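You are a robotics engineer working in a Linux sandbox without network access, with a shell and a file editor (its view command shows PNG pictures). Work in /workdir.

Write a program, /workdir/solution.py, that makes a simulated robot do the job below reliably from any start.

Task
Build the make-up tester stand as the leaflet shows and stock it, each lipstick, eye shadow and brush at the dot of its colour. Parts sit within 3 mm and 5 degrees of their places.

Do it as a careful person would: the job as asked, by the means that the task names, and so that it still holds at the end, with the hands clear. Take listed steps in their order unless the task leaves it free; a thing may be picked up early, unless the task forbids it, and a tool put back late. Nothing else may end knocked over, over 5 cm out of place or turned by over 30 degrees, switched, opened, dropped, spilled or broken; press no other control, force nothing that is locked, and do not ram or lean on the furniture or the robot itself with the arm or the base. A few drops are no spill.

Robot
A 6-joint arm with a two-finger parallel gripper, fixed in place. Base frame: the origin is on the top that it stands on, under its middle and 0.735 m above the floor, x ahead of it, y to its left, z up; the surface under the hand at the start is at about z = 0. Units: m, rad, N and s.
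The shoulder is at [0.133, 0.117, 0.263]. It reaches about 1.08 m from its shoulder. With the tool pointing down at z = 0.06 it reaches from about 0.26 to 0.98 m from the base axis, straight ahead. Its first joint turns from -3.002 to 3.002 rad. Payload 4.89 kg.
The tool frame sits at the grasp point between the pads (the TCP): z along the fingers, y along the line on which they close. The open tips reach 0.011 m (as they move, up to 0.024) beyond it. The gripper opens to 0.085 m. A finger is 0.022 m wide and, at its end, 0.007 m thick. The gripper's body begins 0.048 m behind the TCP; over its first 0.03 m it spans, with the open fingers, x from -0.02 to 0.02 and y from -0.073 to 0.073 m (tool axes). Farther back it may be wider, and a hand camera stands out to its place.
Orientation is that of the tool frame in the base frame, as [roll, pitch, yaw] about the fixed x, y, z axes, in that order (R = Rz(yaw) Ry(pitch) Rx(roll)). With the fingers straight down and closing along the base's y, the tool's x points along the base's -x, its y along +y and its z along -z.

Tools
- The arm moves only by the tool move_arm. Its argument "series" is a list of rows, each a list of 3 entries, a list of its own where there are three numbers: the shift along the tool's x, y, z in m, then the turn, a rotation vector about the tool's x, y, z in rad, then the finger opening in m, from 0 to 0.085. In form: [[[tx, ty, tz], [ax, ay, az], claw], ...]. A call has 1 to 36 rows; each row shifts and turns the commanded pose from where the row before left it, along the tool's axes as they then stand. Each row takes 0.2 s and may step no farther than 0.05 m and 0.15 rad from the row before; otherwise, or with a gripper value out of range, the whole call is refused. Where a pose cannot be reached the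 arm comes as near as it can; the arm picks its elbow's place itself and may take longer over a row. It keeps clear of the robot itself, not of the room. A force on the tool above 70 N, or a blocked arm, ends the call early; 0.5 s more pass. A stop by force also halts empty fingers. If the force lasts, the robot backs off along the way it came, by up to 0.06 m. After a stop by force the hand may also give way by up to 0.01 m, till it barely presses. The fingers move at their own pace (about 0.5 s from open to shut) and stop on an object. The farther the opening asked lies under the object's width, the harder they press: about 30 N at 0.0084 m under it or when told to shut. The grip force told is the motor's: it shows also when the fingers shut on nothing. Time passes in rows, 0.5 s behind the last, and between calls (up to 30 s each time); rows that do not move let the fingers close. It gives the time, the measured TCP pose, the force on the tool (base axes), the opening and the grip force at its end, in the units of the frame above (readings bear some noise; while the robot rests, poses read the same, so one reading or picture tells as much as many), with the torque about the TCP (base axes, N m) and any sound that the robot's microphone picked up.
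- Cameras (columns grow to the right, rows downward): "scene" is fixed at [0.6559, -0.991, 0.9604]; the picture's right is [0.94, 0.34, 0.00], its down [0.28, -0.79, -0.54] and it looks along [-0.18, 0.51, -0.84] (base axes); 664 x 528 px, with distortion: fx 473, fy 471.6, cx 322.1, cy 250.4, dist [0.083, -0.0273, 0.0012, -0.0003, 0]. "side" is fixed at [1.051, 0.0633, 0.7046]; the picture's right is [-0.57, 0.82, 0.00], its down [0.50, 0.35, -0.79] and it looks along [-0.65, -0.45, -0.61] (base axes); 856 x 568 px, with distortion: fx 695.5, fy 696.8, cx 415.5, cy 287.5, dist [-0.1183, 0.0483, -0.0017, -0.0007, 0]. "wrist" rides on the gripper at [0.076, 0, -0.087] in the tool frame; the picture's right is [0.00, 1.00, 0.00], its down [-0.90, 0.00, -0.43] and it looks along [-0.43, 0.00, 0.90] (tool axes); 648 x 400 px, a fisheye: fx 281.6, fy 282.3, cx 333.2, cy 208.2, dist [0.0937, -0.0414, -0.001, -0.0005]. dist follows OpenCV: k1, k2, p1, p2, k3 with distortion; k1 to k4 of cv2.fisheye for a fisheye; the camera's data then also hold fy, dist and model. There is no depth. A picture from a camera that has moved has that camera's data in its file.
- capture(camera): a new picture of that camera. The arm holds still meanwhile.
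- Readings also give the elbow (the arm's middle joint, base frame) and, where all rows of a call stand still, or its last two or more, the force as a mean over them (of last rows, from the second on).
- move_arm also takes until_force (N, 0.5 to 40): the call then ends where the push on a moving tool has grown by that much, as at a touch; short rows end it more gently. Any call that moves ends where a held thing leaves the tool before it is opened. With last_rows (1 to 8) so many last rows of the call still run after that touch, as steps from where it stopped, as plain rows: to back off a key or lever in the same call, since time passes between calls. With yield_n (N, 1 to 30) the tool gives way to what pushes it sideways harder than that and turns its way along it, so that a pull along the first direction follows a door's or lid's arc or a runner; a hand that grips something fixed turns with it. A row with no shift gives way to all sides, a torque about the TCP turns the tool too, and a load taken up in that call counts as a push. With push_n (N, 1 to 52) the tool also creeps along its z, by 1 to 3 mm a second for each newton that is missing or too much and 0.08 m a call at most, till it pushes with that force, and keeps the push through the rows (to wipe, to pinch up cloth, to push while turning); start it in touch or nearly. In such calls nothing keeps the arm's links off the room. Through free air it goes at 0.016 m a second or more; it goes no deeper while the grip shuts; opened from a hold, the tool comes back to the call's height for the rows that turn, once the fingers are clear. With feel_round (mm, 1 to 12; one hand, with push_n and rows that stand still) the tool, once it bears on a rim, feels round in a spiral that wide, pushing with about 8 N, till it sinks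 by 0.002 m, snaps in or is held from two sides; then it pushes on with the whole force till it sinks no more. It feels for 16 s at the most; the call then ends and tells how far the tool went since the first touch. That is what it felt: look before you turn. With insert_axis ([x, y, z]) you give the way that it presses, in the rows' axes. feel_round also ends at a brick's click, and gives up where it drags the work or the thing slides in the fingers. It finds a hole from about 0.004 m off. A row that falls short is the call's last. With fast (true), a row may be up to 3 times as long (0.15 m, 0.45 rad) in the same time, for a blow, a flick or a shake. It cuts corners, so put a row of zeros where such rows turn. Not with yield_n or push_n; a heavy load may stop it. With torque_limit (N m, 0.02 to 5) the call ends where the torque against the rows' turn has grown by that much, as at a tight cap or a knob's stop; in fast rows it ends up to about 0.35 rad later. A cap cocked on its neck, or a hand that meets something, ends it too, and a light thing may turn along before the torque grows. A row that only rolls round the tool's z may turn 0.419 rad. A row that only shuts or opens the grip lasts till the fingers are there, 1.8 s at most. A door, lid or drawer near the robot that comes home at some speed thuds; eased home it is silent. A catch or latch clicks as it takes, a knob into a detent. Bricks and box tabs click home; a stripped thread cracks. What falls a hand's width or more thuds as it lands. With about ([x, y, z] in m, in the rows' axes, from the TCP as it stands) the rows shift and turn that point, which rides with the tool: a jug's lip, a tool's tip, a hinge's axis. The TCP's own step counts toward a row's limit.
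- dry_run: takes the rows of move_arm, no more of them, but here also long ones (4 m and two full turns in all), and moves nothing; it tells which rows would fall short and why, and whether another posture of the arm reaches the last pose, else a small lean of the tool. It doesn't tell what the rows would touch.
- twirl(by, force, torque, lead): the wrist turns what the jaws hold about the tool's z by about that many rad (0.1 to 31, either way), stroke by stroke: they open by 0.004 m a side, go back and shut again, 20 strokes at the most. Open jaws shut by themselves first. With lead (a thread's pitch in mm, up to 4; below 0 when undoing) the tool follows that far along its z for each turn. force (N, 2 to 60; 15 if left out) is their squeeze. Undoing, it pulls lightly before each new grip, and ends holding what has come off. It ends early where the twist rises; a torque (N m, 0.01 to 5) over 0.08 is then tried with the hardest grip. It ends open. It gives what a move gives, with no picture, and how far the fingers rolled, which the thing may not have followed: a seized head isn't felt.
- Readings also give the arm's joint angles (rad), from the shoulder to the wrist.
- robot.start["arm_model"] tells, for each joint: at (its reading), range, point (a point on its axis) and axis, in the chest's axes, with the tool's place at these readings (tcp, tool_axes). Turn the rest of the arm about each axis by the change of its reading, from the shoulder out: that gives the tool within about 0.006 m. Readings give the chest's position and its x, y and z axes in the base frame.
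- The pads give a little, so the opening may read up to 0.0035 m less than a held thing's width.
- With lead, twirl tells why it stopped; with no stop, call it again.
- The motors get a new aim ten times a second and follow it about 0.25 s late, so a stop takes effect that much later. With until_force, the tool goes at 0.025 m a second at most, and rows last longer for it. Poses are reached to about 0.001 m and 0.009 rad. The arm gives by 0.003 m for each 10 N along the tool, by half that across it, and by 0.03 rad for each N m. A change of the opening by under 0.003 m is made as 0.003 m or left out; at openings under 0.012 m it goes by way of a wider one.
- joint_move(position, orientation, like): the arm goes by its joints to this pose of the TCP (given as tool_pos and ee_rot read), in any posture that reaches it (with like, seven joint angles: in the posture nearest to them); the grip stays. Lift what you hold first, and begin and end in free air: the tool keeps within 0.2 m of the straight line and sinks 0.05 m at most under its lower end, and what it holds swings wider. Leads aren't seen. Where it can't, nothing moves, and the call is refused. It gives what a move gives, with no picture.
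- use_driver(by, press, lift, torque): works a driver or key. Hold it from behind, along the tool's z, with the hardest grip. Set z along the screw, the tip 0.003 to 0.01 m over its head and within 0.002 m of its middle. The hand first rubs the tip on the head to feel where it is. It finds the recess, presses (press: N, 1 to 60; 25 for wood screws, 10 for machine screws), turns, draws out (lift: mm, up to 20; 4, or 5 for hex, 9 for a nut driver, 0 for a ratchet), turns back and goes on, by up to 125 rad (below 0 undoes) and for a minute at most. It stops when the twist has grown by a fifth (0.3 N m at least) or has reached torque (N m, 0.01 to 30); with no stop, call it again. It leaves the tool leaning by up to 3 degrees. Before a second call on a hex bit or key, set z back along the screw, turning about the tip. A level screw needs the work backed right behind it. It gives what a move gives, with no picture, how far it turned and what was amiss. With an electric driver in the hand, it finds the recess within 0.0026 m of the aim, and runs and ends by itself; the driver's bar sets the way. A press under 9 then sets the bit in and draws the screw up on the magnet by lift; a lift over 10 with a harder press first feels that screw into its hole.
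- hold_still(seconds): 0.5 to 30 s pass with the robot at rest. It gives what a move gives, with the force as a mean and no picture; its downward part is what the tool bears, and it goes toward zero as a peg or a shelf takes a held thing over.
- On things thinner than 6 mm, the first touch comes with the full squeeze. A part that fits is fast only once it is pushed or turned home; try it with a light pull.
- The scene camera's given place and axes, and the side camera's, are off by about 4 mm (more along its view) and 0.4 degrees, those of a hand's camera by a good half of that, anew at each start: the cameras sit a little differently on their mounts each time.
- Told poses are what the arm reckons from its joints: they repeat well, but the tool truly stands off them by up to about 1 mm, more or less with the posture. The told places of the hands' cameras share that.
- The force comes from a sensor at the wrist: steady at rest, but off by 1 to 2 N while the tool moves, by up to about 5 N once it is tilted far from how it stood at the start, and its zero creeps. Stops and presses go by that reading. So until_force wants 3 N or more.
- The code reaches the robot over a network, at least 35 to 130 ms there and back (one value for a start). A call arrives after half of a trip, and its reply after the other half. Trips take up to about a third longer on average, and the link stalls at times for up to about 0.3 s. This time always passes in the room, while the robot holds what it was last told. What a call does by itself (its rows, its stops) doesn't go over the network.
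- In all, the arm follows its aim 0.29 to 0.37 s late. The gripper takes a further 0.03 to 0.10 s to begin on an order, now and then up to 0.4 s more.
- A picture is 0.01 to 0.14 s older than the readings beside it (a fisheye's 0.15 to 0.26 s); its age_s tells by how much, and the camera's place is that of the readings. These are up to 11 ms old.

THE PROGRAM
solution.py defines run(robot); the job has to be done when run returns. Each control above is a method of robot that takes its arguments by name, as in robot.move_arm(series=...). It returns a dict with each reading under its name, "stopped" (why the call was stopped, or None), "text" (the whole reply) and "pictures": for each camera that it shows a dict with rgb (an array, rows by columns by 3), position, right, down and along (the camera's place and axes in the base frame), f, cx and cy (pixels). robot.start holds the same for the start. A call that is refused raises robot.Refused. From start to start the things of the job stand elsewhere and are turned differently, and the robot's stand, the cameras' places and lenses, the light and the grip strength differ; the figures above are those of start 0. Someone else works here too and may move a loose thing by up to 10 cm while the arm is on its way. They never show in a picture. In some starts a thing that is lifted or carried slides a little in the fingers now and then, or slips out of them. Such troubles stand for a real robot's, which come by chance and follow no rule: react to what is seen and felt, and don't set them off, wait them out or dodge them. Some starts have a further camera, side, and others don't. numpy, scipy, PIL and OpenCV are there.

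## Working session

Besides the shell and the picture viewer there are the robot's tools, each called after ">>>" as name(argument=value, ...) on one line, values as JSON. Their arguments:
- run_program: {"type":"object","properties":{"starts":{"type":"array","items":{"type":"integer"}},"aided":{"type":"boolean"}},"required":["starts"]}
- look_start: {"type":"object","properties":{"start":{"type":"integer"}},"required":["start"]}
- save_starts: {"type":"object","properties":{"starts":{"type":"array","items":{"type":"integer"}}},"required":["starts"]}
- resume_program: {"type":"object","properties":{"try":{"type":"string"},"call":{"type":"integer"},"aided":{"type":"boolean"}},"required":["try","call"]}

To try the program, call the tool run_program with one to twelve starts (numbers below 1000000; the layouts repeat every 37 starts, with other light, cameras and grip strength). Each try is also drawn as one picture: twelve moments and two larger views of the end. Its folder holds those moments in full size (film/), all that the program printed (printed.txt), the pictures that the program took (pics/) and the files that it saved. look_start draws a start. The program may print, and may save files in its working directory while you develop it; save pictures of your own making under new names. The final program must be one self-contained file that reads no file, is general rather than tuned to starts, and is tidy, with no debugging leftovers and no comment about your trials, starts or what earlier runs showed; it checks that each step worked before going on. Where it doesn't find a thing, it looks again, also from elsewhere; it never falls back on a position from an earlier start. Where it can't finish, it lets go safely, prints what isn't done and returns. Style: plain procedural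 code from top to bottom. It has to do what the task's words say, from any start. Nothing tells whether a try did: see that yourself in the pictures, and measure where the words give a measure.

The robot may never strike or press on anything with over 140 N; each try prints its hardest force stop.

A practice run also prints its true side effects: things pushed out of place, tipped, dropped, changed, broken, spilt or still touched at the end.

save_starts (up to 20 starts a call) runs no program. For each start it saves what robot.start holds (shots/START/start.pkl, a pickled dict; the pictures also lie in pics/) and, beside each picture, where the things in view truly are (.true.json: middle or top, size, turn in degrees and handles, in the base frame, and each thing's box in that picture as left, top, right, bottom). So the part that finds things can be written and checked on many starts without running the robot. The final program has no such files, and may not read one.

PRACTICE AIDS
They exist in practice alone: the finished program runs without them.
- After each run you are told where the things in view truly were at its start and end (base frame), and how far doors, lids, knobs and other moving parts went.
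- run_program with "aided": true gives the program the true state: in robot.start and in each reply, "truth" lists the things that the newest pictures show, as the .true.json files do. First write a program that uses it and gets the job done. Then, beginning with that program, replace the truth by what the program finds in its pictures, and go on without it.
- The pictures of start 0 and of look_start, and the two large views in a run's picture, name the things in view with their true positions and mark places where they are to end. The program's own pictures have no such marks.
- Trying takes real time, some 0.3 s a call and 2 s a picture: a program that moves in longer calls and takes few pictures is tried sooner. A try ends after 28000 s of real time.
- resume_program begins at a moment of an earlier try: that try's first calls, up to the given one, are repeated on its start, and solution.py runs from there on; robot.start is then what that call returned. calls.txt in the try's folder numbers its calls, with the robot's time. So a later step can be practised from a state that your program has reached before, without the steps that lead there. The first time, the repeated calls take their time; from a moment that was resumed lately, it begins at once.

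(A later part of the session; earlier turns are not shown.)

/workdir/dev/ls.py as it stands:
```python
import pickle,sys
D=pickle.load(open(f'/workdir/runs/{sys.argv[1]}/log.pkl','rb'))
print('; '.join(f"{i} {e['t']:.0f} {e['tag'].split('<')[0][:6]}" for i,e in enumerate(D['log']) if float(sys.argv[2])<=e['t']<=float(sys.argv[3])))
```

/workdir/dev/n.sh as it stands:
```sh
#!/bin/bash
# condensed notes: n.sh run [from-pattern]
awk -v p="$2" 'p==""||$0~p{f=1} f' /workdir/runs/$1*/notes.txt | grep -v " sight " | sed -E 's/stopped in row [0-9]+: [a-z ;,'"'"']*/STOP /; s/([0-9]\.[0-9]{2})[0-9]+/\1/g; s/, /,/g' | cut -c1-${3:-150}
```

>>> run_program(starts=[1,39,41,42,43,46,51,52,53,50], aided=true)

```text
start 1: the program ran to its end; ended at 363 s after 165 calls; force stops 0; side effects: none; picture: runs/013_start1/film.png
truly, at the start (base frame, m): tester stand base middle [0.435, -0.449, 0.012], turned -91.0 degrees; lipstick riser middle [0.446, -0.755, 0.018], turned 93.0 degrees; beige lipstick middle [0.321, -0.168, 0.04], turned 43.0 degrees; pink lipstick middle [0.183, -0.136, 0.009], turned -88.0 degrees; orange lipstick middle [0.34, -0.07, 0.04], turned 90.0 degrees; red lipstick middle [0.264, -0.246, 0.04], turned -17.0 degrees; purple lipstick middle [0.307, -0.255, 0.04], turned 19.0 degrees; brown lipstick middle [0.266, -0.112, 0.04], turned 127.0 degrees; blue eye shadow middle [0.485, -0.102, 0.013], turned 50.0 degrees; teal eye shadow middle [0.397, -0.262, 0.013], turned 54.0 degrees; green eye shadow middle [0.405, -0.06, 0.013], turned 90.0 degrees; yellow eye shadow middle [0.463, -0.18, 0.013], turned 90.0 degrees; grey eye shadow middle [0.373, -0.132, 0.013], turned 74.0 degrees; bronzer brush middle [0.32, -0.707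, 0.071], turned 93.0 degrees; blush brush middle [0.317, -0.657, 0.067], turned 93.0 degrees; eye brush middle [0.323, -0.757, 0.062], turned 93.0 degrees
truly, at the end (base frame, m): tester stand base middle [0.435, -0.449, 0.012], turned -91.0 degrees; lipstick riser middle [0.443, -0.427, 0.031], turned 89.0 degrees; beige lipstick middle [0.445, -0.344, 0.066], turned -33.0 degrees; pink lipstick middle [0.184, -0.135, 0.009], turned -93.0 degrees; orange lipstick middle [0.34, -0.07, 0.04], turned 90.0 degrees; red lipstick middle [0.264, -0.246, 0.04], turned -17.0 degrees; purple lipstick middle [0.307, -0.255, 0.04], turned 19.0 degrees; brown lipstick middle [0.266, -0.112, 0.04], turned 127.0 degrees; blue eye shadow middle [0.485, -0.102, 0.013], turned 50.0 degrees; teal eye shadow middle [0.397, -0.262, 0.013], turned 55.0 degrees; green eye shadow middle [0.405, -0.06, 0.013], turned 90.0 degrees; yellow eye shadow middle [0.463, -0.18, 0.013], turned 90.0 degrees; grey eye shadow middle [0.373, -0.132, 0.013], turned 74.0 degrees; bronzer brush middle [0.32, -0.707, 0.071], turned 93.0 degrees; blush brush middle [0.317, -0.657, 0.067], turned 93.0 degrees; eye brush middle [0.323, -0.757, 0.062], turned 93.0 degrees
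Stopped: the pink lipstick could not be put in its place
Not done: pink lipstick, orange lipstick, red lipstick, purple lipstick, brown lipstick, blue eye shadow, teal eye shadow, green eye shadow, yellow eye shadow, grey eye shadow, left post, right post, mirror, header, eye brush, blush brush, bronzer brush

start 39: the program ran to its end; ended at 1131 s after 579 calls; force stops 0; side effects: none; picture: runs/013_start39/film.png
truly, at the start (base frame, m): tester stand base middle [0.374, -0.481, 0.012], turned 5.0 degrees; lipstick riser middle [0.471, -0.814, 0.018], turned 82.0 degrees; beige lipstick middle [0.34, -0.19, 0.04], turned 90.0 degrees; pink lipstick middle [0.269, -0.218, 0.04], turned -174.0 degrees; orange lipstick middle [0.345, -0.149, 0.04], turned -142.0 degrees; red lipstick middle [0.228, -0.298, 0.036], turned -135.0 degrees; purple lipstick middle [0.301, -0.295, 0.04], turned -20.0 degrees; brown lipstick middle [0.275, -0.156, 0.04], turned 18.0 degrees; blue eye shadow middle [0.486, -0.136, 0.013], turned 145.0 degrees; teal eye shadow middle [0.386, -0.289, 0.013], turned -75.0 degrees; green eye shadow middle [0.405, -0.11, 0.013], turned 90.0 degrees; yellow eye shadow middle [0.459, -0.271, 0.013], turned 96.0 degrees; grey eye shadow middle [0.428, -0.176, 0.013], turned -94.0 degrees; bronzer brush middle [0.356, -0.744, 0.071], turned 82.0 degrees; blush brush middle [0.363, -0.694, 0.067], turned 82.0 degrees; eye brush middle [0.35, -0.793, 0.062], turned 82.0 degrees
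truly, at the end (base frame, m): tester stand base middle [0.374, -0.481, 0.012], turned 5.0 degrees; lipstick riser middle [0.351, -0.476, 0.031], turned -175.0 degrees; beige lipstick middle [0.27, -0.484, 0.066], turned 36.0 degrees; pink lipstick middle [0.303, -0.481, 0.066], turned 161.0 degrees; orange lipstick middle [0.335, -0.478, 0.066], turned -138.0 degrees; red lipstick middle [0.368, -0.475, 0.066], turned -130.0 degrees; purple lipstick middle [0.4, -0.472, 0.066], turned -14.0 degrees; brown lipstick middle [0.433, -0.469, 0.066], turned 66.0 degrees; blue eye shadow middle [0.278, -0.547, 0.026], turned -164.0 degrees; teal eye shadow middle [0.328, -0.542, 0.026], turned -114.0 degrees; green eye shadow middle [0.379, -0.538, 0.026], turned 5.0 degrees; yellow eye shadow middle [0.429, -0.532, 0.026], turned 57.0 degrees; grey eye shadow middle [0.48, -0.527, 0.026], turned -88.0 degrees; bronzer brush middle [0.476, -0.414, 0.072], turned 154.0 degrees; blush brush middle [0.481, -0.446, 0.068], turned 84.0 degrees; eye brush middle [0.484, -0.481, 0.063], turned 24.0 degrees
The stand is built and stocked.

start 41: the program ran to its end; ended at 829 s after 435 calls; force stops 0; side effects: none; picture: runs/013_start41/film.png
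truly, at the start (base frame, m): tester stand base middle [0.394, -0.506, 0.012], turned -11.0 degrees; lipstick riser middle [0.47, -0.829, 0.018], turned -88.0 degrees; beige lipstick middle [0.286, -0.175, 0.04], turned -95.0 degrees; pink lipstick middle [0.229, -0.22, 0.036], turned 50.0 degrees; orange lipstick middle [0.34, -0.12, 0.04], turned 90.0 degrees; red lipstick middle [0.226, -0.291, 0.036], turned -73.0 degrees; purple lipstick middle [0.359, -0.243, 0.04], turned -77.0 degrees; brown lipstick middle [0.227, -0.099, 0.036], turned 95.0 degrees; blue eye shadow middle [0.463, -0.15, 0.013], turned 90.0 degrees; teal eye shadow middle [0.404, -0.291, 0.013], turned -13.0 degrees; green eye shadow middle [0.405, -0.068, 0.013], turned -69.0 degrees; yellow eye shadow middle [0.463, -0.23, 0.013], turned 90.0 degrees; grey eye shadow middle [0.405, -0.19, 0.013], turned 90.0 degrees; bronzer brush middle [0.348, -0.756, 0.071], turned 95.0 degrees; blush brush middle [0.343, -0.706, 0.067], turned 95.0 degrees; eye brush middle [0.353, -0.805, 0.062], turned 95.0 degrees
truly, at the end (base frame, m): tester stand base middle [0.394, -0.506, 0.012], turned -11.0 degrees; lipstick riser middle [0.374, -0.495, 0.031], turned 169.0 degrees; beige lipstick middle [0.293, -0.479, 0.066], turned -30.0 degrees; pink lipstick middle [0.325, -0.486, 0.066], turned 100.0 degrees; orange lipstick middle [0.358, -0.491, 0.066], turned 94.0 degrees; red lipstick middle [0.39, -0.498, 0.066], turned -40.0 degrees; purple lipstick middle [0.423, -0.504, 0.066], turned -72.0 degrees; brown lipstick middle [0.455, -0.51, 0.066], turned 114.0 degrees; blue eye shadow middle [0.284, -0.542, 0.026], turned 124.0 degrees; teal eye shadow middle [0.334, -0.551, 0.026], turned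 126.0 degrees; green eye shadow middle [0.383, -0.561, 0.026], turned -111.0 degrees; yellow eye shadow middle [0.434, -0.571, 0.026], turned 34.0 degrees; grey eye shadow middle [0.483, -0.58, 0.026], turned 79.0 degrees; bronzer brush middle [0.514, -0.466, 0.072], turned 69.0 degrees; blush brush middle [0.507, -0.501, 0.068], turned 84.0 degrees; eye brush middle [0.5, -0.537, 0.063], turned -171.0 degrees
The stand is built and stocked.

start 42: the program ran to its end; ended at 1038 s after 514 calls; force stops 0; side effects: none; picture: runs/013_start42/film.png
truly, at the start (base frame, m): tester stand base middle [0.49, -0.393, 0.012], turned 97.0 degrees; lipstick riser middle [0.139, -0.451, 0.018], turned -5.0 degrees; beige lipstick middle [0.779, -0.32, 0.04], turned 146.0 degrees; pink lipstick middle [0.707, -0.268, 0.04], turned 26.0 degrees; orange lipstick middle [0.83, -0.34, 0.04], turned 0.0 degrees; red lipstick middle [0.705, -0.226, 0.036], turned -156.0 degrees; purple lipstick middle [0.681, -0.307, 0.04], turned -95.0 degrees; brown lipstick middle [0.815, -0.268, 0.04], turned 3.0 degrees; blue eye shadow middle [0.82, -0.476, 0.013], turned -35.0 degrees; teal eye shadow middle [0.68, -0.405, 0.013], turned 0.0 degrees; green eye shadow middle [0.866, -0.397, 0.013], turned 148.0 degrees; yellow eye shadow middle [0.72, -0.463, 0.013], turned 0.0 degrees; grey eye shadow middle [0.76, -0.405, 0.013], turned 0.0 degrees; bronzer brush middle [0.206, -0.334, 0.071], turned -5.0 degrees; blush brush middle [0.255, -0.339, 0.067], turned -5.0 degrees; eye brush middle [0.156, -0.329, 0.062], turned -5.0 degrees
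truly, at the end (base frame, m): tester stand base middle [0.491, -0.41, 0.012], turned 96.0 degrees; lipstick riser middle [0.486, -0.433, 0.031], turned -84.0 degrees; beige lipstick middle [0.495, -0.516, 0.066], turned 47.0 degrees; pink lipstick middle [0.491, -0.483, 0.066], turned 62.0 degrees; orange lipstick middle [0.487, -0.45, 0.066], turned 37.0 degrees; red lipstick middle [0.484, -0.417, 0.066], turned -180.0 degrees; purple lipstick middle [0.48, -0.384, 0.066], turned -44.0 degrees; brown lipstick middle [0.477, -0.352, 0.066], turned 85.0 degrees; blue eye shadow middle [0.558, -0.506, 0.026], turned -103.0 degrees; teal eye shadow middle [0.552, -0.455, 0.026], turned 21.0 degrees; green eye shadow middle [0.547, -0.405, 0.026], turned 64.0 degrees; yellow eye shadow middle [0.541, -0.354, 0.026], turned 37.0 degrees; grey eye shadow middle [0.535, -0.303, 0.026], turned 52.0 degrees; bronzer brush middle [0.204, -0.311, 0.071], turned 2.0 degrees; blush brush middle [0.453, -0.308, 0.068], turned -5.0 degrees; eye brush middle [0.489, -0.299, 0.063], turned 61.0 degrees
Stopped: the blush brush could not be put in its place
Not done: blush brush, bronzer brush

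start 43: the program ran to its end; ended at 945 s after 451 calls; force stops 0; side effects: none; picture: runs/013_start43/film.png
truly, at the start (base frame, m): tester stand base middle [0.527, -0.022, 0.012], turned -68.0 degrees; lipstick riser middle [0.351, -0.287, 0.018], turned 42.0 degrees; beige lipstick middle [0.711, 0.231, 0.04], turned 42.0 degrees; pink lipstick middle [0.674, 0.272, 0.04], turned 42.0 degrees; orange lipstick middle [0.76, 0.265, 0.04], turned 152.0 degrees; red lipstick middle [0.602, 0.208, 0.04], turned -82.0 degrees; purple lipstick middle [0.694, 0.191, 0.04], turned 99.0 degrees; brown lipstick middle [0.725, 0.35, 0.04], turned -171.0 degrees; blue eye shadow middle [0.823, 0.168, 0.013], turned 42.0 degrees; teal eye shadow middle [0.66, 0.123, 0.013], turned 118.0 degrees; green eye shadow middle [0.842, 0.238, 0.013], turned -179.0 degrees; yellow eye shadow middle [0.754, 0.078, 0.013], turned -169.0 degrees; grey eye shadow middle [0.747, 0.16, 0.013], turned -15.0 degrees; bronzer brush middle [0.309, -0.159, 0.071], turned 42.0 degrees; blush brush middle [0.346, -0.125, 0.067], turned 42.0 degrees; eye brush middle [0.272, -0.192, 0.062], turned 42.0 degrees
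truly, at the end (base frame, m): tester stand base middle [0.527, -0.022, 0.012], turned -68.0 degrees; lipstick riser middle [0.526, 0.001, 0.031], turned 112.0 degrees; beige lipstick middle [0.496, 0.077, 0.066], turned -41.0 degrees; pink lipstick middle [0.508, 0.047, 0.066], turned -26.0 degrees; orange lipstick middle [0.52, 0.016, 0.066], turned 83.0 degrees; red lipstick middle [0.532, -0.015, 0.066], turned -46.0 degrees; purple lipstick middle [0.545, -0.045, 0.066], turned 136.0 degrees; brown lipstick middle [0.557, -0.076, 0.066], turned 121.0 degrees; blue eye shadow middle [0.438, 0.052, 0.026], turned 19.0 degrees; teal eye shadow middle [0.456, 0.006, 0.026], turned 5.0 degrees; green eye shadow middle [0.476, -0.043, 0.026], turned -157.0 degrees; yellow eye shadow middle [0.494, -0.09, 0.026], turned -103.0 degrees; grey eye shadow middle [0.513, -0.137, 0.026], turned -83.0 degrees; bronzer brush middle [0.309, -0.158, 0.071], turned 42.0 degrees; blush brush middle [0.346, -0.125, 0.067], turned 42.0 degrees; eye brush middle [0.272, -0.192, 0.062], turned 42.0 degrees
Stopped: the mirror could not be put in its place
Not done: mirror, header, eye brush, blush brush, bronzer brush

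start 46: the program ran to its end; ended at 909 s after 476 calls; force stops 0; side effects: none; picture: runs/013_start46/film.png
truly, at the start (base frame, m): tester stand base middle [0.546, -0.039, 0.012], turned 108.0 degrees; lipstick riser middle [0.34, -0.325, 0.018], turned 43.0 degrees; beige lipstick middle [0.675, 0.221, 0.04], turned -120.0 degrees; pink lipstick middle [0.668, 0.265, 0.04], turned 45.0 degrees; orange lipstick middle [0.735, 0.255, 0.04], turned -49.0 degrees; red lipstick middle [0.629, 0.244, 0.04], turned 104.0 degrees; purple lipstick middle [0.631, 0.162, 0.04], turned 171.0 degrees; brown lipstick middle [0.64, 0.321, 0.036], turned 93.0 degrees; blue eye shadow middle [0.822, 0.168, 0.013], turned 45.0 degrees; teal eye shadow middle [0.695, 0.077, 0.013], turned 95.0 degrees; green eye shadow middle [0.819, 0.247, 0.013], turned 93.0 degrees; yellow eye shadow middle [0.766, 0.111, 0.013], turned 45.0 degrees; grey eye shadow middle [0.727, 0.171, 0.013], turned 153.0 degrees; bronzer brush middle [0.296, -0.198, 0.071], turned 43.0 degrees; blush brush middle [0.332, -0.163, 0.067], turned 43.0 degrees; eye brush middle [0.259, -0.232, 0.062], turned 43.0 degrees
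truly, at the end (base frame, m): tester stand base middle [0.546, -0.039, 0.012], turned 108.0 degrees; lipstick riser middle [0.545, -0.063, 0.031], turned 108.0 degrees; beige lipstick middle [0.57, -0.141, 0.066], turned 124.0 degrees; pink lipstick middle [0.56, -0.11, 0.066], turned -12.0 degrees; orange lipstick middle [0.55, -0.078, 0.066], turned -123.0 degrees; red lipstick middle [0.54, -0.047, 0.066], turned 30.0 degrees; purple lipstick middle [0.53, -0.015, 0.066], turned -155.0 degrees; brown lipstick middle [0.52, 0.015, 0.066], turned 27.0 degrees; blue eye shadow middle [0.631, -0.119, 0.026], turned -102.0 degrees; teal eye shadow middle [0.615, -0.071, 0.026], turned 127.0 degrees; green eye shadow middle [0.599, -0.021, 0.026], turned 66.0 degrees; yellow eye shadow middle [0.583, 0.027, 0.026], turned 50.0 degrees; grey eye shadow middle [0.567, 0.075, 0.026], turned -179.0 degrees; bronzer brush middle [0.453, 0.047, 0.072], turned -164.0 degrees; blush brush middle [0.487, 0.058, 0.068], turned -166.0 degrees; eye brush middle [0.522, 0.069, 0.063], turned 107.0 degrees
The stand is built and stocked.

start 51: the program ran to its end; ended at 855 s after 443 calls; force stops 0; side effects: none; picture: runs/013_start51/film.png
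truly, at the start (base frame, m): tester stand base middle [0.377, -0.45, 0.012], turned -33.0 degrees; lipstick riser middle [0.471, -0.78, 0.018], turned -96.0 degrees; beige lipstick middle [0.34, -0.14, 0.04], turned 90.0 degrees; pink lipstick middle [0.283, -0.122, 0.04], turned 16.0 degrees; orange lipstick middle [0.34, -0.07, 0.04], turned 90.0 degrees; red lipstick middle [0.254, -0.237, 0.04], turned 143.0 degrees; purple lipstick middle [0.319, -0.21, 0.04], turned -57.0 degrees; brown lipstick middle [0.262, -0.082, 0.04], turned -48.0 degrees; blue eye shadow middle [0.463, -0.1, 0.013], turned 90.0 degrees; teal eye shadow middle [0.385, -0.258, 0.013], turned 91.0 degrees; green eye shadow middle [0.405, -0.06, 0.013], turned 90.0 degrees; yellow eye shadow middle [0.454, -0.237, 0.013], turned -5.0 degrees; grey eye shadow middle [0.388, -0.178, 0.013], turned -58.0 degrees; bronzer brush middle [0.345, -0.754, 0.071], turned 85.0 degrees; blush brush middle [0.35, -0.704, 0.067], turned 85.0 degrees; eye brush middle [0.341, -0.803, 0.062], turned 85.0 degrees
truly, at the end (base frame, m): tester stand base middle [0.377, -0.45, 0.012], turned -33.0 degrees; lipstick riser middle [0.363, -0.431, 0.031], turned -33.0 degrees; beige lipstick middle [0.294, -0.387, 0.066], turned 27.0 degrees; pink lipstick middle [0.322, -0.404, 0.066], turned 28.0 degrees; orange lipstick middle [0.35, -0.422, 0.066], turned 57.0 degrees; red lipstick middle [0.377, -0.441, 0.066], turned 110.0 degrees; purple lipstick middle [0.405, -0.459, 0.066], turned -90.0 degrees; brown lipstick middle [0.432, -0.476, 0.066], turned -36.0 degrees; blue eye shadow middle [0.261, -0.441, 0.026], turned -106.0 degrees; teal eye shadow middle [0.304, -0.47, 0.026], turned 178.0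 degrees; green eye shadow middle [0.346, -0.497, 0.026], turned 12.0 degrees; yellow eye shadow middle [0.389, -0.524, 0.026], turned -86.0 degrees; grey eye shadow middle [0.432, -0.553, 0.026], turned -91.0 degrees; bronzer brush middle [0.503, -0.457, 0.072], turned 51.0 degrees; blush brush middle [0.483, -0.488, 0.068], turned 52.0 degrees; eye brush middle [0.464, -0.518, 0.063], turned 173.0 degrees
The stand is built and stocked.

start 52: the program ran to its end; ended at 835 s after 430 calls; force stops 0; side effects: none; picture: runs/013_start52/film.png
truly, at the start (base frame, m): tester stand base middle [0.441, -0.396, 0.012], turned 81.0 degrees; lipstick riser middle [0.169, -0.422, 0.018], turned 0.0 degrees; beige lipstick middle [0.775, -0.357, 0.04], turned 165.0 degrees; pink lipstick middle [0.699, -0.225, 0.036], turned 139.0 degrees; orange lipstick middle [0.798, -0.31, 0.04], turned -72.0 degrees; red lipstick middle [0.66, -0.261, 0.04], turned 51.0 degrees; purple lipstick middle [0.671, -0.339, 0.04], turned -145.0 degrees; brown lipstick middle [0.884, -0.227, 0.036], turned 39.0 degrees; blue eye shadow middle [0.8, -0.463, 0.013], turned 0.0 degrees; teal eye shadow middle [0.639, -0.394, 0.013], turned 25.0 degrees; green eye shadow middle [0.856, -0.426, 0.013], turned 143.0 degrees; yellow eye shadow middle [0.738, -0.462, 0.013], turned 12.0 degrees; grey eye shadow middle [0.76, -0.405, 0.013], turned 0.0 degrees; bronzer brush middle [0.225, -0.318, 0.071], turned -1.0 degrees; blush brush middle [0.275, -0.319, 0.067], turned -1.0 degrees; eye brush middle [0.175, -0.318, 0.062], turned -1.0 degrees
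truly, at the end (base frame, m): tester stand base middle [0.441, -0.396, 0.012], turned 81.0 degrees; lipstick riser middle [0.43, -0.417, 0.031], turned 82.0 degrees; beige lipstick middle [0.418, -0.498, 0.066], turned 67.0 degrees; pink lipstick middle [0.423, -0.465, 0.066], turned 41.0 degrees; orange lipstick middle [0.428, -0.433, 0.066], turned -5.0 degrees; red lipstick middle [0.433, -0.4, 0.066], turned 102.0 degrees; purple lipstick middle [0.437, -0.367, 0.066], turned -94.0 degrees; brown lipstick middle [0.443, -0.335, 0.066], turned 120.0 degrees; blue eye shadow middle [0.481, -0.505, 0.026], turned -54.0 degrees; teal eye shadow middle [0.489, -0.454, 0.026], turned -28.0 degrees; green eye shadow middle [0.496, -0.405, 0.026], turned 45.0 degrees; yellow eye shadow middle [0.505, -0.354, 0.026], turned -71.0 degrees; grey eye shadow middle [0.512, -0.303, 0.026], turned 52.0 degrees; bronzer brush middle [0.225, -0.318, 0.071], turned -1.0 degrees; blush brush middle [0.275, -0.319, 0.067], turned -1.0 degrees; eye brush middle [0.175, -0.318, 0.062], turned -1.0 degrees
Stopped: the eye brush could not be put in its place
Not done: eye brush, blush brush, bronzer brush

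start 53: the program ran to its end; ended at 782 s after 416 calls; force stops 0; side effects: none; picture: runs/013_start53/film.png
truly, at the start (base frame, m): tester stand base middle [0.379, -0.463, 0.012], turned 173.0 degrees; lipstick riser middle [0.468, -0.746, 0.018], turned 101.0 degrees; beige lipstick middle [0.311, -0.169, 0.04], turned -88.0 degrees; pink lipstick middle [0.267, -0.224, 0.04], turned -45.0 degrees; orange lipstick middle [0.34, -0.12, 0.04], turned 90.0 degrees; red lipstick middle [0.253, -0.306, 0.04], turned -70.0 degrees; purple lipstick middle [0.352, -0.252, 0.04], turned 126.0 degrees; brown lipstick middle [0.227, -0.162, 0.036], turned 57.0 degrees; blue eye shadow middle [0.433, -0.133, 0.013], turned -139.0 degrees; teal eye shadow middle [0.405, -0.27, 0.013], turned 90.0 degrees; green eye shadow middle [0.396, -0.067, 0.013], turned 157.0 degrees; yellow eye shadow middle [0.463, -0.23, 0.013], turned 90.0 degrees; grey eye shadow middle [0.405, -0.19, 0.013], turned 90.0 degrees; bronzer brush middle [0.336, -0.716, 0.071], turned 101.0 degrees; blush brush middle [0.326, -0.667, 0.067], turned 101.0 degrees; eye brush middle [0.346, -0.765, 0.062], turned 101.0 degrees
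truly, at the end (base frame, m): tester stand base middle [0.379, -0.463, 0.012], turned 173.0 degrees; lipstick riser middle [0.401, -0.474, 0.031], turned -7.0 degrees; beige lipstick middle [0.483, -0.484, 0.066], turned -125.0 degrees; pink lipstick middle [0.45, -0.48, 0.066], turned -37.0 degrees; orange lipstick middle [0.417, -0.477, 0.066], turned 97.0 degrees; red lipstick middle [0.385, -0.472, 0.066], turned -46.0 degrees; purple lipstick middle [0.352, -0.469, 0.066], turned 134.0 degrees; brown lipstick middle [0.319, -0.464, 0.066], turned 80.0 degrees; blue eye shadow middle [0.487, -0.42, 0.026], turned -101.0 degrees; teal eye shadow middle [0.437, -0.414, 0.026], turned -172.0 degrees; green eye shadow middle [0.386, -0.407, 0.026], turned -105.0 degrees; yellow eye shadow middle [0.336, -0.402, 0.026], turned 128.0 degrees; grey eye shadow middle [0.285, -0.396, 0.026], turned 23.0 degrees; bronzer brush middle [0.338, -0.716, 0.071], turned 101.0 degrees; blush brush middle [0.328, -0.667, 0.067], turned 101.0 degrees; eye brush middle [0.271, -0.44, 0.063], turned -57.0 degrees
Stopped: the blush brush could not be put in its place
Not done: blush brush, bronzer brush

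start 50: the program crashed; ended at 621 s after 313 calls; force stops 0; side effects: none; picture: runs/013_start50/film.png
truly, at the start (base frame, m): tester stand base middle [0.438, -0.36, 0.012], turned 90.0 degrees; lipstick riser middle [0.154, -0.459, 0.018], turned -9.0 degrees; beige lipstick middle [0.763, -0.323, 0.04], turned -64.0 degrees; pink lipstick middle [0.769, -0.25, 0.04], turned 25.0 degrees; orange lipstick middle [0.822, -0.337, 0.04], turned -3.0 degrees; red lipstick middle [0.638, -0.242, 0.04], turned -167.0 degrees; purple lipstick middle [0.687, -0.38, 0.04], turned -141.0 degrees; brown lipstick middle [0.814, -0.261, 0.04], turned 95.0 degrees; blue eye shadow middle [0.786, -0.458, 0.013], turned -3.0 degrees; teal eye shadow middle [0.643, -0.425, 0.013], turned -13.0 degrees; green eye shadow middle [0.846, -0.438, 0.013], turned 58.0 degrees; yellow eye shadow middle [0.704, -0.479, 0.013], turned -18.0 degrees; grey eye shadow middle [0.749, -0.398, 0.013], turned -3.0 degrees; bronzer brush middle [0.228, -0.347, 0.071], turned -9.0 degrees; blush brush middle [0.277, -0.355, 0.067], turned -9.0 degrees; eye brush middle [0.178, -0.339, 0.062], turned -9.0 degrees
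truly, at the end (base frame, m): tester stand base middle [0.437, -0.358, 0.012], turned 89.0 degrees; lipstick riser middle [0.428, -0.38, 0.031], turned 89.0 degrees; beige lipstick middle [0.428, -0.463, 0.066], turned 176.0 degrees; pink lipstick middle [0.427, -0.43, 0.066], turned 84.0 degrees; orange lipstick middle [0.428, -0.397, 0.066], turned -93.0 degrees; red lipstick middle [0.429, -0.364, 0.066], turned -123.0 degrees; purple lipstick middle [0.428, -0.331, 0.066], turned -81.0 degrees; brown lipstick middle [0.429, -0.298, 0.066], turned -175.0 degrees; blue eye shadow middle [0.492, -0.461, 0.026], turned -48.0 degrees; teal eye shadow middle [0.493, -0.41, 0.026], turned -74.0 degrees; green eye shadow middle [0.493, -0.358, 0.026], turned -3.0 degrees; yellow eye shadow middle [0.493, -0.308, 0.026], turned 12.0 degrees; grey eye shadow middle [0.494, -0.256, 0.026], turned 57.0 degrees; bronzer brush middle [0.228, -0.346, 0.071], turned -8.0 degrees; blush brush middle [0.277, -0.352, 0.067], turned -8.0 degrees; eye brush middle [0.178, -0.339, 0.062], turned -8.0 degrees
Traceback (most recent call last):
  File "solution.py", line 1806, in run
    try: _run(robot)
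         ~~~~^^^^^^^
  File "solution.py", line 1759, in run
    step(job)
    ~~~~^^^^^
  File "solution.py", line 1734, in build
    if not part.done and not put_in(job, part):
                             ~~~~~~^^^^^^^^^^^
  File "solution.py", line 1611, in put_in
    survey(job, [part])
    ~~~~~~^^^^^^^^^^^^^
  File "solution.py", line 1263, in survey
    look_over(job, place)
    ~~~~~~~~~^^^^^^^^^^^^
  File "solution.py", line 1151, in look_over
    doubted = [part for part in loose_parts(job, place, 0.22) if not confirm(job, views, part)]
                                                                     ~~~~~~~^^^^^^^^^^^^^^^^^^
  File "solution.py", line 1134, in confirm
    fit = measure(job, views, thing, thing.pose, rough=True)
  File "solution.py", line 1048, in measure
    return fit_shape(views, thing.shape, guess, freedom, screens, pivot=pivot, reaches=(4, 3, 2, 2))
  File "solution.py", line 618, in fit_shape
    weights = np.concatenate([m.weights for m in matches])
ValueError: need at least one array to concatenate
```

```bash
cd /workdir; for s in 1 39 41 42 43 46 50 51 52 53; do echo "== $s: $(grep -h TRUE runs/013_start$s/notes.txt | python3 -c "
import sys,re
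for l in sys.stdin:
    v=eval(re.search(r'\[.*?\]',l).group()); t=int(re.search(r': (\d+)',l).group(1))
    if max(map(abs,v))>2 or t>2: print(l.split()[0],[round(x,1) for x in v],t,end='; ')
")"; grep -hE "DROP|STOPPED|no plan|no way|trusted|felt" runs/013_start$s/notes.txt | cut -c1-60 | tr '\n' ';' | cut -c1-400; echo; done; dev/n.sh 013_start50 "===== left post" 140 | head -60
```

```text
== 1: 

== 39: 961.4 [-2.5, -0.3, 17.1] 0; 1011.1 [2.7, 0.8, 0.5] 3; 1016.6 [4.1, 0.4, -1.3] 3; 
 643.2 felt None [-1.0796, -0.2004, 14.9688]; 680.1 trusted right post;1054.0 trusted bronzer brush;1103.3 trusted mirror;1128.6 trusted bronzer brush;

== 41: 
 825.4 trusted mirror;

== 42: 
 346.2 felt stopped in row 3: it sank and bears again, or is; 833.2 no plan;

== 43: 
 662.3 felt None [2.2395, 0.2179, 20.306]; 687.9 felt None [-2.63, 1.0981, 18.892]; 713.6 felt None [-2.6384, 1.4509, 17.1755]; 804.9 no plan; 820.5 no plan; 836.4 no plan; 852.3 no plan; 868.2 no plan; 884.1 no plan; 900.0 no plan;

== 46: 272.2 [-0.1, -0.1, -2.1] 0; 
 867.1 trusted mirror;

== 50: 258.9 [-0.8, 0.4, -2.2] 0; 
 268.7 felt stopped in row 3: it sank and bears again, or is; 619.9 no plan;

== 51: 197.5 [2.2, 0.0, 0.2] 0; 301.2 [0.9, 0.2, -2.1] 0; 
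  90.9 STOPPED stopped in row 9: the held thing left the too;  90.9 DROP riser [0.4581, -0.7331, 0.1042]; 851.5 trusted mirror;

== 52: 
 777.2 no way; 780.2 no way; 783.1 no way; 786.0 no way; 788.9 no way; 791.8 no way; 794.7 no way;

== 53: 
 689.0 no plan; 705.8 no plan; 719.7 no plan; 733.9 no plan; 748.1 no plan; 762.4 no plan; 776.6 no plan;

 564.5 ===== left post
 570.0 confirm left post [-0.40,0.63,0.00] 0.58 0.55 0.46
 573.3 confirm left post [-0.34,-0.19,0.00] 0.30 0.86 0.76
 573.3 confirm left post [1.44,-1.77,-0.12] 0.42 0.61 0.52
 573.3 plan left post 0.26 15.0 [4.00,-0.0,119.95] 0.02 at [123.94,-332.51,3.33] [-0.00,0.01]
 581.1 grip None [0.31,0.00,-0.18] 0.01 35.3 [0.1,-0.3,1.4]
 583.2 lifted 0.01 -1.6
 589.8 hold [1.40,-1.32,0.02] [-0.34,-0.11,0.03] 0.53 0.43
 589.8 hold [1.01,-1.41,1.69] [-0.31,-0.58,0.02] 0.72 0.59
 589.8 host base [0.50,-0.26,0.00] [-0.0,0.0,0.02] 1.0 0.09
 592.6 over [0.36,0.35,23.08]
 594.5 touch 4 True [0.25,-0.50,0.86] [0.6,-0.3,1.3] [0.01,0.09,0.0]
 601.8 host base [0.20,0.34,0.00] [-0.0,-0.0,-0.18] 1.0 0.08
 601.8 sits? left post [0.16,-0.08,0.00] 0.20 0.33 0.67 0.58
 601.8 ===== right post
 607.2 confirm right post [5.24,6.17,-0.00] 0.64 0.47 0.47
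 615.9 confirm right post [-6.83,-7.26,-0.00] 0.80 0.78 0.63
 615.9 confirm right post [0.95,-2.38,0.68] 0.73 0.80 0.65
 619.9 confirm right post [-0.71,-0.60,0.0] 0.20 0.74 0.65
 619.9 confirm right post [1.37,1.16,-0.06] 0.38 0.72 0.62
 619.9 neighbour right post True
 619.9 no plan
 619.9 visit [0.00,-0.31,0.0]
```

```bash
cd /workdir/dev; cat np.py; python3 ls.py 013_start50 560 625; grep -E "post" ../runs/013_start50/notes.txt | grep -E "sight" | awk '$NF>0.4' | sed -E 's/([0-9]\.[0-9]{3})[0-9]+/\1/g' | head -20
```

```text
from data import *
run,name=sys.argv[1:3]; job,D,V=load(run); e=D['log'][-1]
for t in job.things: t.pose=D['poses'][t.name]; t.last=t.pose; t.done=t.name in e['done'] and t.name!=name
for t in job.parts: t.holder=e['holders'][t.name]
job.hand=e['hand']
t=[x for x in job.things if x.name==name][0]; t.pose=t.pose if t.pose is not None else [x['poses'][name] for x in D['log'] if x['poses'][name] is not None][-1]
print(t.pose[:3,3],t.pose[2,2]); target=seat_of(job,t); seen={}
for cost,tool,w in grips(t):
    tilt=round(np.degrees(np.arctan2(tool[0,2],-tool[2,2]))); 
    a=best_access(job,t,t.pose,tool,w,GRIPS[t.kind][3]*MM); b=best_access(job,t,target,tool,w,depth_of(t)+.012)
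    r=sum(joints_at(t.pose@l@tool) is not None for l in likenesses(t))
    s=seen.setdefault(tilt,[0,0,0,0]); s[0]+=1; s[1]+=a is not None; s[2]+=b is not None; s[3]=max(s[3],r)
print(sorted(seen.items()))
print([(j['range']) for j in job.robot.start['arm_model']['joints']] if 'joints' in job.robot.start['arm_model'] else job.robot.start['arm_model'])
76 561 put_in; 77 564 side_v; 78 570 side_v; 79 573 come_n; 80 590 aim; 81 598 put_in; 82 602 side_v; 83 607 side_v; 84 616 come_n; 85 620 come_n
 108.7 sight left post [0.074, -0.322, 0.071] 1.0 0.547 0.491 0.751 0.573
 108.7 sight left post [0.123, -0.331, 0.071] 1.0 0.469 0.452 0.778 0.763
 108.7 sight right post [0.074, -0.322, 0.071] 1.0 0.547 0.491 0.751 0.573
 108.7 sight right post [0.123, -0.331, 0.071] 1.0 0.469 0.452 0.778 0.763
 619.9 sight right post [0.071, -0.325, 0.069] 1.0 0.517 0.208 0.783 0.691
 619.9 sight right post [0.083, -0.326, 0.069] 1.0 0.452 0.114 0.429 0.429
 619.9 sight right post [0.071, -0.325, 0.069] 1.0 0.418 0.175 0.78 0.688
 619.9 sight right post [0.026, -0.321, 0.011] 0.0 0.588 0.148 0.564 0.458
 619.9 sight right post [0.024, -0.320, 0.009] 0.0 0.598 0.167 0.532 0.432
```

View /workdir/runs/013_start50/film.png

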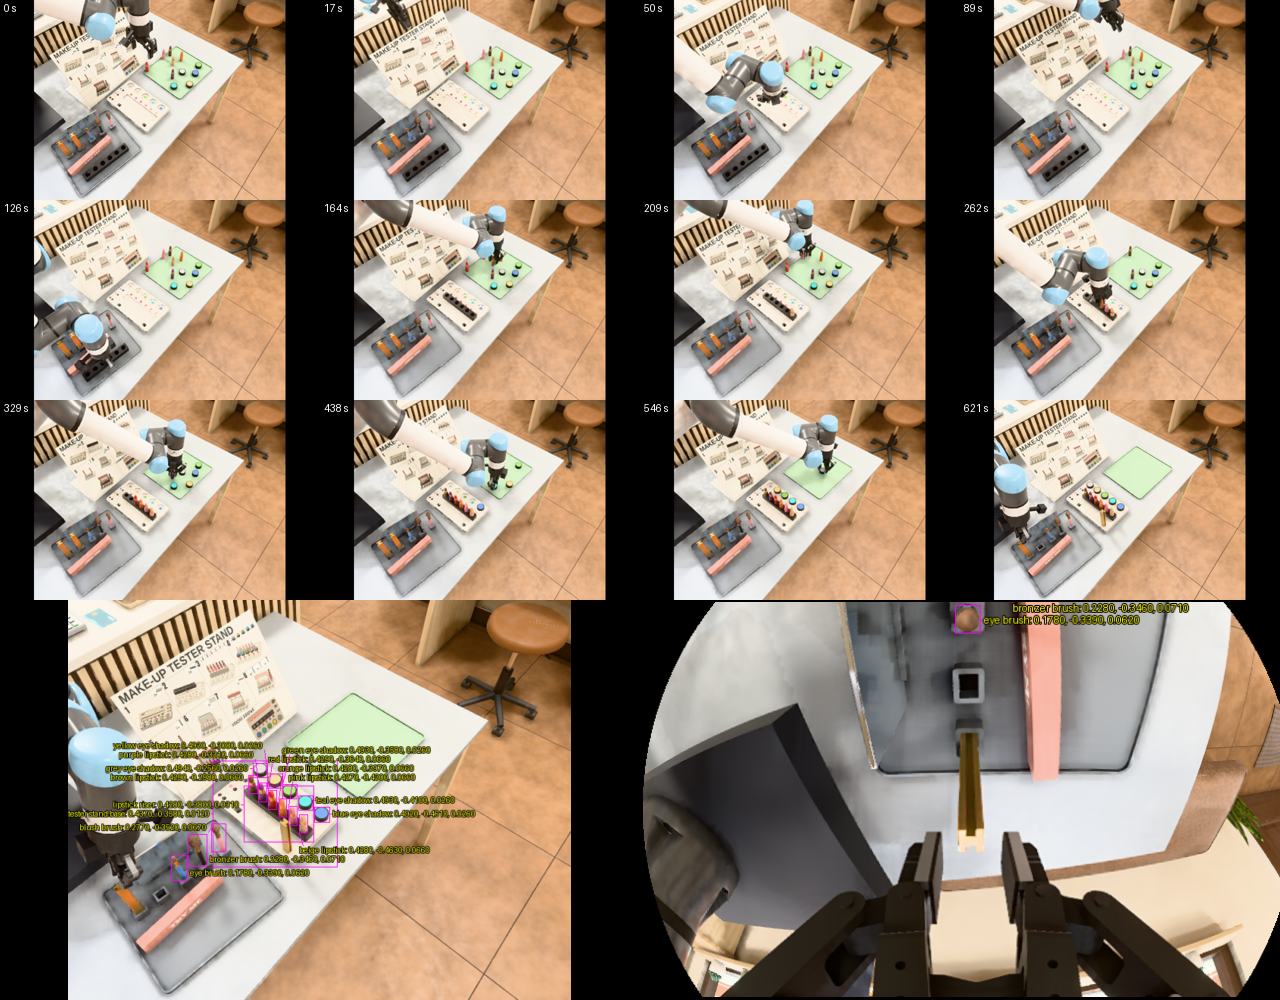

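```bash
cd /workdir; dev/n.sh 013_start52 "===== header" 140 | head -34; echo; dev/n.sh 013_start53 "===== blush" 140 | head -14; cd dev; python3 np.py 013_start53 "blush brush" | head -2
```

```text
 727.9 ===== header
 735.4 confirm header [-0.46,0.00,-0.00] 0.81 0.89 0.49
 738.7 confirm header [0.38,0.17,0.0] 0.87 1.0 0.70
 738.7 confirm header [-0.51,-0.00,-0.30] 0.85 0.94 0.57
 738.7 plan header 1.20 15.0 [54.06,0.0,34.66] 0.03 at [168.54,-378.57,4.12] [-0.00,-0.0]
 745.7 grip None [-0.07,0.27,-0.42] 0.02 37.9 [-0.5,0.3,-0.1]
 747.6 lifted 0.02 -1.5
 759.7 hold [0.46,-0.85,-0.02] [-0.0,-0.03,0.19] 0.65 0.35
 759.7 hold [-1.94,0.24,6.42] [0.00,3.36,0.00] 0.66 0.35
 759.7 host base [0.13,-0.40,0.00] [-0.0,0.0,0.01] 0.88 0.00
 759.7 host left post [0.01,0.02,0.00] [0.05,-0.21,0.08] 0.49 0.30
 759.7 host right post [0.0,0.0,0.0] [0.0,0.0,0.0] 0.0 0.0
 762.5 over [0.05,-0.17,16.82]
 764.2 touch 4 True [-0.09,0.06,-0.00] [-0.9,-0.1,1.0] [-0.07,-0.06,0.02]
 770.8 host base [-0.04,0.47,0.00] [0.0,-0.0,-0.02] 0.91 0.10
 770.8 host left post [0.00,-0.01,0.0] [0.03,-0.03,-0.06] 0.55 0.06
 770.8 host right post [0.0,0.0,0.0] [0.0,0.0,0.0] 0.0 0.0
 770.8 sits? header [0.19,0.35,-0.19] 0.21 0.83 0.59 0.36
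 770.8 ===== eye brush
 777.2 confirm eye brush [0.10,0.15,0.00] 0.90 0.83 0.66
 777.2 no way
 780.2 confirm eye brush [-0.04,0.12,0.0] 0.84 0.83 0.66
 780.2 no way
 783.1 confirm eye brush [-0.12,-0.17,0.00] 0.80 0.83 0.66
 783.1 no way
 786.0 confirm eye brush [0.05,0.13,0.00] 0.77 0.80 0.64
 786.0 no way
 788.9 confirm eye brush [0.08,0.25,0.00] 0.85 0.87 0.7
 788.9 no way
 791.8 confirm eye brush [-0.03,-0.21,0.0] 0.91 0.82 0.65
 791.8 no way
 794.7 confirm eye brush [-0.02,-0.14,0.00] 0.90 0.87 0.69
 794.7 no way
 816.6 leaflet gap 0.00 [0.2,0.3,2.6]

 689.0 ===== blush brush
 689.0 no plan
 689.0 visit [0.32,-0.66,0.0]
 705.8 confirm bronzer brush [1.18,0.68,-0.01] 0.67 0.81 0.65
 705.8 no plan
 705.8 visit [0.32,-0.66,0.0]
 719.7 confirm bronzer brush [0.56,-0.09,0.16] 0.63 0.74 0.58
 719.7 no plan
 719.7 visit [0.32,-0.66,0.0]
 733.9 confirm bronzer brush [-0.25,0.22,-0.52] 0.46 0.73 0.57
 733.9 no plan
 733.9 visit [0.32,-0.66,0.0]
 748.1 confirm bronzer brush [0.02,1.09,0.31] 0.60 0.80 0.63
 748.1 no plan
[ 0.32641714 -0.66686028  0.00365265] 0.9999670903873115
[(-90, [9, 0, 0, 3]), (-75, [9, 8, 0, 14]), (-60, [9, 9, 0, 17]), (-45, [9, 9, 0, 21]), (-30, [4, 4, 0, 23]), (30, [4, 4, 0, 23]), (45, [9, 9, 0, 21]), (60, [9, 9, 0, 18]), (75, [9, 0, 0, 16]), (90, [9, 0, 0, 8])]
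```

```bash
cd /workdir; dev/n.sh 013_start42 "===== eye brush" 140 | head -50; echo; dev/n.sh 013_start43 "===== mirror" 140 | head -50
```

```text
 721.9 ===== eye brush
 729.8 confirm eye brush [0.65,4.26,0.0] 0.44 0.91 0.72
 733.3 confirm eye brush [0.27,-0.25,0.0] 0.77 0.63 0.50
 733.3 confirm eye brush [-0.20,-0.51,0.03] 0.57 0.81 0.64
 733.3 plan eye brush 0.30 0.0 [0.0,0.0,70.49] 0.02 at [153.37,-312.65,5.36] [0.00,-0.00]
 742.0 grip None [-0.16,0.25,0.56] 0.01 38.4 [-0.1,0.1,0.1]
 744.1 lifted 0.01 -0.6
 750.5 TRUE-hold [-0.48,-0.31,-0.31] {'tilt': 0}
 750.5 hold [-0.41,-0.64,0.00] [0.05,0.01,-0.00] 0.54 0.31
 750.5 hold [-0.19,-0.63,-0.73] [0.04,0.20,-0.00] 0.55 0.31
 750.5 host base [-0.46,-0.06,-0.00] [-0.0,0.0,-0.29] 0.69 0.34
 753.3 over [-0.21,-0.24,22.95]
 755.2 touch 4 True [-0.15,-0.39,1.05] [-0.3,-0.7,1.6] [0.01,-0.08,0.01]
 762.2 host base [0.63,0.57,-0.01] [0.0,-0.0,0.20] 0.97 0.54
 762.2 sits? eye brush [-0.23,-0.19,-0.04] 0.07 0.84 0.92 0.34
 762.2 ===== blush brush
 769.4 confirm blush brush [-0.98,1.36,-0.0] 0.65 0.93 0.74
 775.5 confirm blush brush [-2.75,-0.19,0.00] 0.89 0.71 0.57
 775.5 confirm blush brush [3.31,1.15,1.02] 0.76 0.84 0.69
 775.5 plan blush brush 2.79 45.0 [14.00,3.75,80.49] 0.02 at [253.54,-308.29,4.28] [-0.00,-0.00]
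 782.6 grip None [0.03,-0.80,-0.22] 0.01 37.5 [-0.4,2.3,-0.9]
 784.7 lifted 0.01 -1.3
 789.4 TRUE-hold [-0.86,0.06,0.42] {'tilt': 0}
 789.4 hold [0.05,-0.30,0.01] [-0.04,-0.00,-0.00] 0.46 0.23
 789.4 hold [-1.16,-0.29,-0.00] [-0.04,0.86,0.00] 0.46 0.23
 789.4 host base [0.06,-0.60,0.04] [0.00,0.0,0.07] 0.99 0.38
 792.2 over [0.21,-0.12,23.32]
 793.5 touch 4 True [-0.01,-0.17,15.29] [-1.1,2.3,-0.8] [-0.28,-0.08,0.22]
 795.2 touch 12 True [0.93,-0.13,0.19] [0.1,2.2,1.0] [-0.29,-0.01,0.23]
 801.4 host base [-0.43,0.06,0.02] [0.0,-0.0,-0.00] 0.48 0.19
 801.4 sits? blush brush [0.22,0.19,0.11] 0.09 0.52 0.27 0.06
 811.4 host base [1.70,-1.61,0.00] [0.0,0.0,0.43] 0.12 0.06
 818.1 sits? blush brush [0.59,0.07,-0.10] 0.2 0.61 0.10 0.04
 826.6 host base [-0.07,-0.13,-0.00] [0.0,0.0,-0.02] 0.94 0.45
 826.6 sits? blush brush [0.15,-0.77,-0.28] 0.23 0.72 0.23 0.09
 826.6 confirm blush brush [-0.58,-5.59,-0.50] 0.32 0.37 0.31
 833.2 confirm blush brush [-0.94,1.12,0.00] 0.80 0.30 0.24
 833.2 no plan
 833.2 visit [0.45,-0.30,0.0]
 850.9 visit [0.87,-0.63,0.0]
 867.2 visit [0.70,-0.53,0.0]
 881.0 visit [0.49,-0.15,0.0]
 893.3 visit [0.27,-0.53,0.0]
 905.6 visit [0.70,-0.28,0.0]
 918.1 visit [0.27,-0.28,0.0]
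 930.2 confirm bronzer brush [-0.45,3.66,0.36] 0.57 0.90 0.73
 930.2 visit [0.49,-0.65,0.0]
 941.6 visit [0.94,-0.26,0.0]
 954.7 visit [0.49,0.07,0.0]
 967.5 visit [0.20,-0.02,0.0]

 804.9 ===== mirror
 804.9 no plan
 804.9 visit [0.23,-0.14,0.0]
 820.5 confirm header [-0.16,0.08,-0.66] 0.83 0.83 0.73
 820.5 confirm eye brush [-2.01,-0.54,-0.26] 0.67 0.74 0.59
 820.5 confirm blush brush [-1.33,-1.33,-1.04] 0.75 0.79 0.43
 820.5 confirm bronzer brush [-0.73,0.11,-0.00] 0.68 0.71 0.54
 820.5 no plan
 820.5 visit [0.23,-0.14,0.0]
 836.4 confirm header [-0.24,0.24,1.43] 0.79 0.82 0.71
 836.4 confirm eye brush [-0.50,0.49,0.18] 0.65 0.71 0.57
 836.4 confirm blush brush [-0.68,-0.00,0.69] 0.76 0.79 0.43
 836.4 confirm bronzer brush [0.07,-0.20,0.30] 0.62 0.72 0.55
 836.4 no plan
 836.4 visit [0.23,-0.14,0.0]
 852.3 confirm header [0.18,-0.36,-1.22] 0.85 0.84 0.73
 852.3 confirm eye brush [1.10,-0.70,-0.46] 0.71 0.80 0.64
 852.3 confirm blush brush [1.11,-0.16,-0.44] 0.79 0.88 0.48
 852.3 confirm bronzer brush [0.28,0.09,-0.36] 0.69 0.74 0.56
 852.3 no plan
 852.3 visit [0.23,-0.14,0.0]
 868.2 confirm header [0.10,0.14,0.11] 0.83 0.84 0.73
 868.2 confirm eye brush [-0.08,0.30,0.40] 0.65 0.81 0.66
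 868.2 confirm blush brush [-0.30,0.57,-0.14] 0.72 0.80 0.43
 868.2 confirm bronzer brush [-0.27,-0.09,0.21] 0.66 0.75 0.57
 868.2 no plan
 868.2 visit [0.23,-0.14,0.0]
 884.1 confirm header [-0.04,0.05,0.27] 0.80 0.85 0.74
 884.1 confirm eye brush [0.27,-0.30,0.29] 0.57 0.77 0.62
 884.1 confirm blush brush [-0.17,-0.33,0.24] 0.85 0.86 0.47
 884.1 confirm bronzer brush [0.06,-0.01,0.13] 0.68 0.78 0.59
 884.1 no plan
 884.1 visit [0.23,-0.14,0.0]
 900.0 confirm header [-0.01,-0.16,-0.13] 0.80 0.83 0.72
 900.0 confirm eye brush [-0.12,-0.32,-0.42] 0.64 0.70 0.56
 900.0 confirm blush brush [-0.13,-0.34,-0.32] 0.79 0.82 0.45
 900.0 confirm bronzer brush [0.28,0.11,-0.38] 0.68 0.74 0.56
 900.0 no plan
 922.7 leaflet gap 0.00 [1.3,0.0,1.3]
 926.7 carried None [2.1,-0.6,-3.0] 0.00
```

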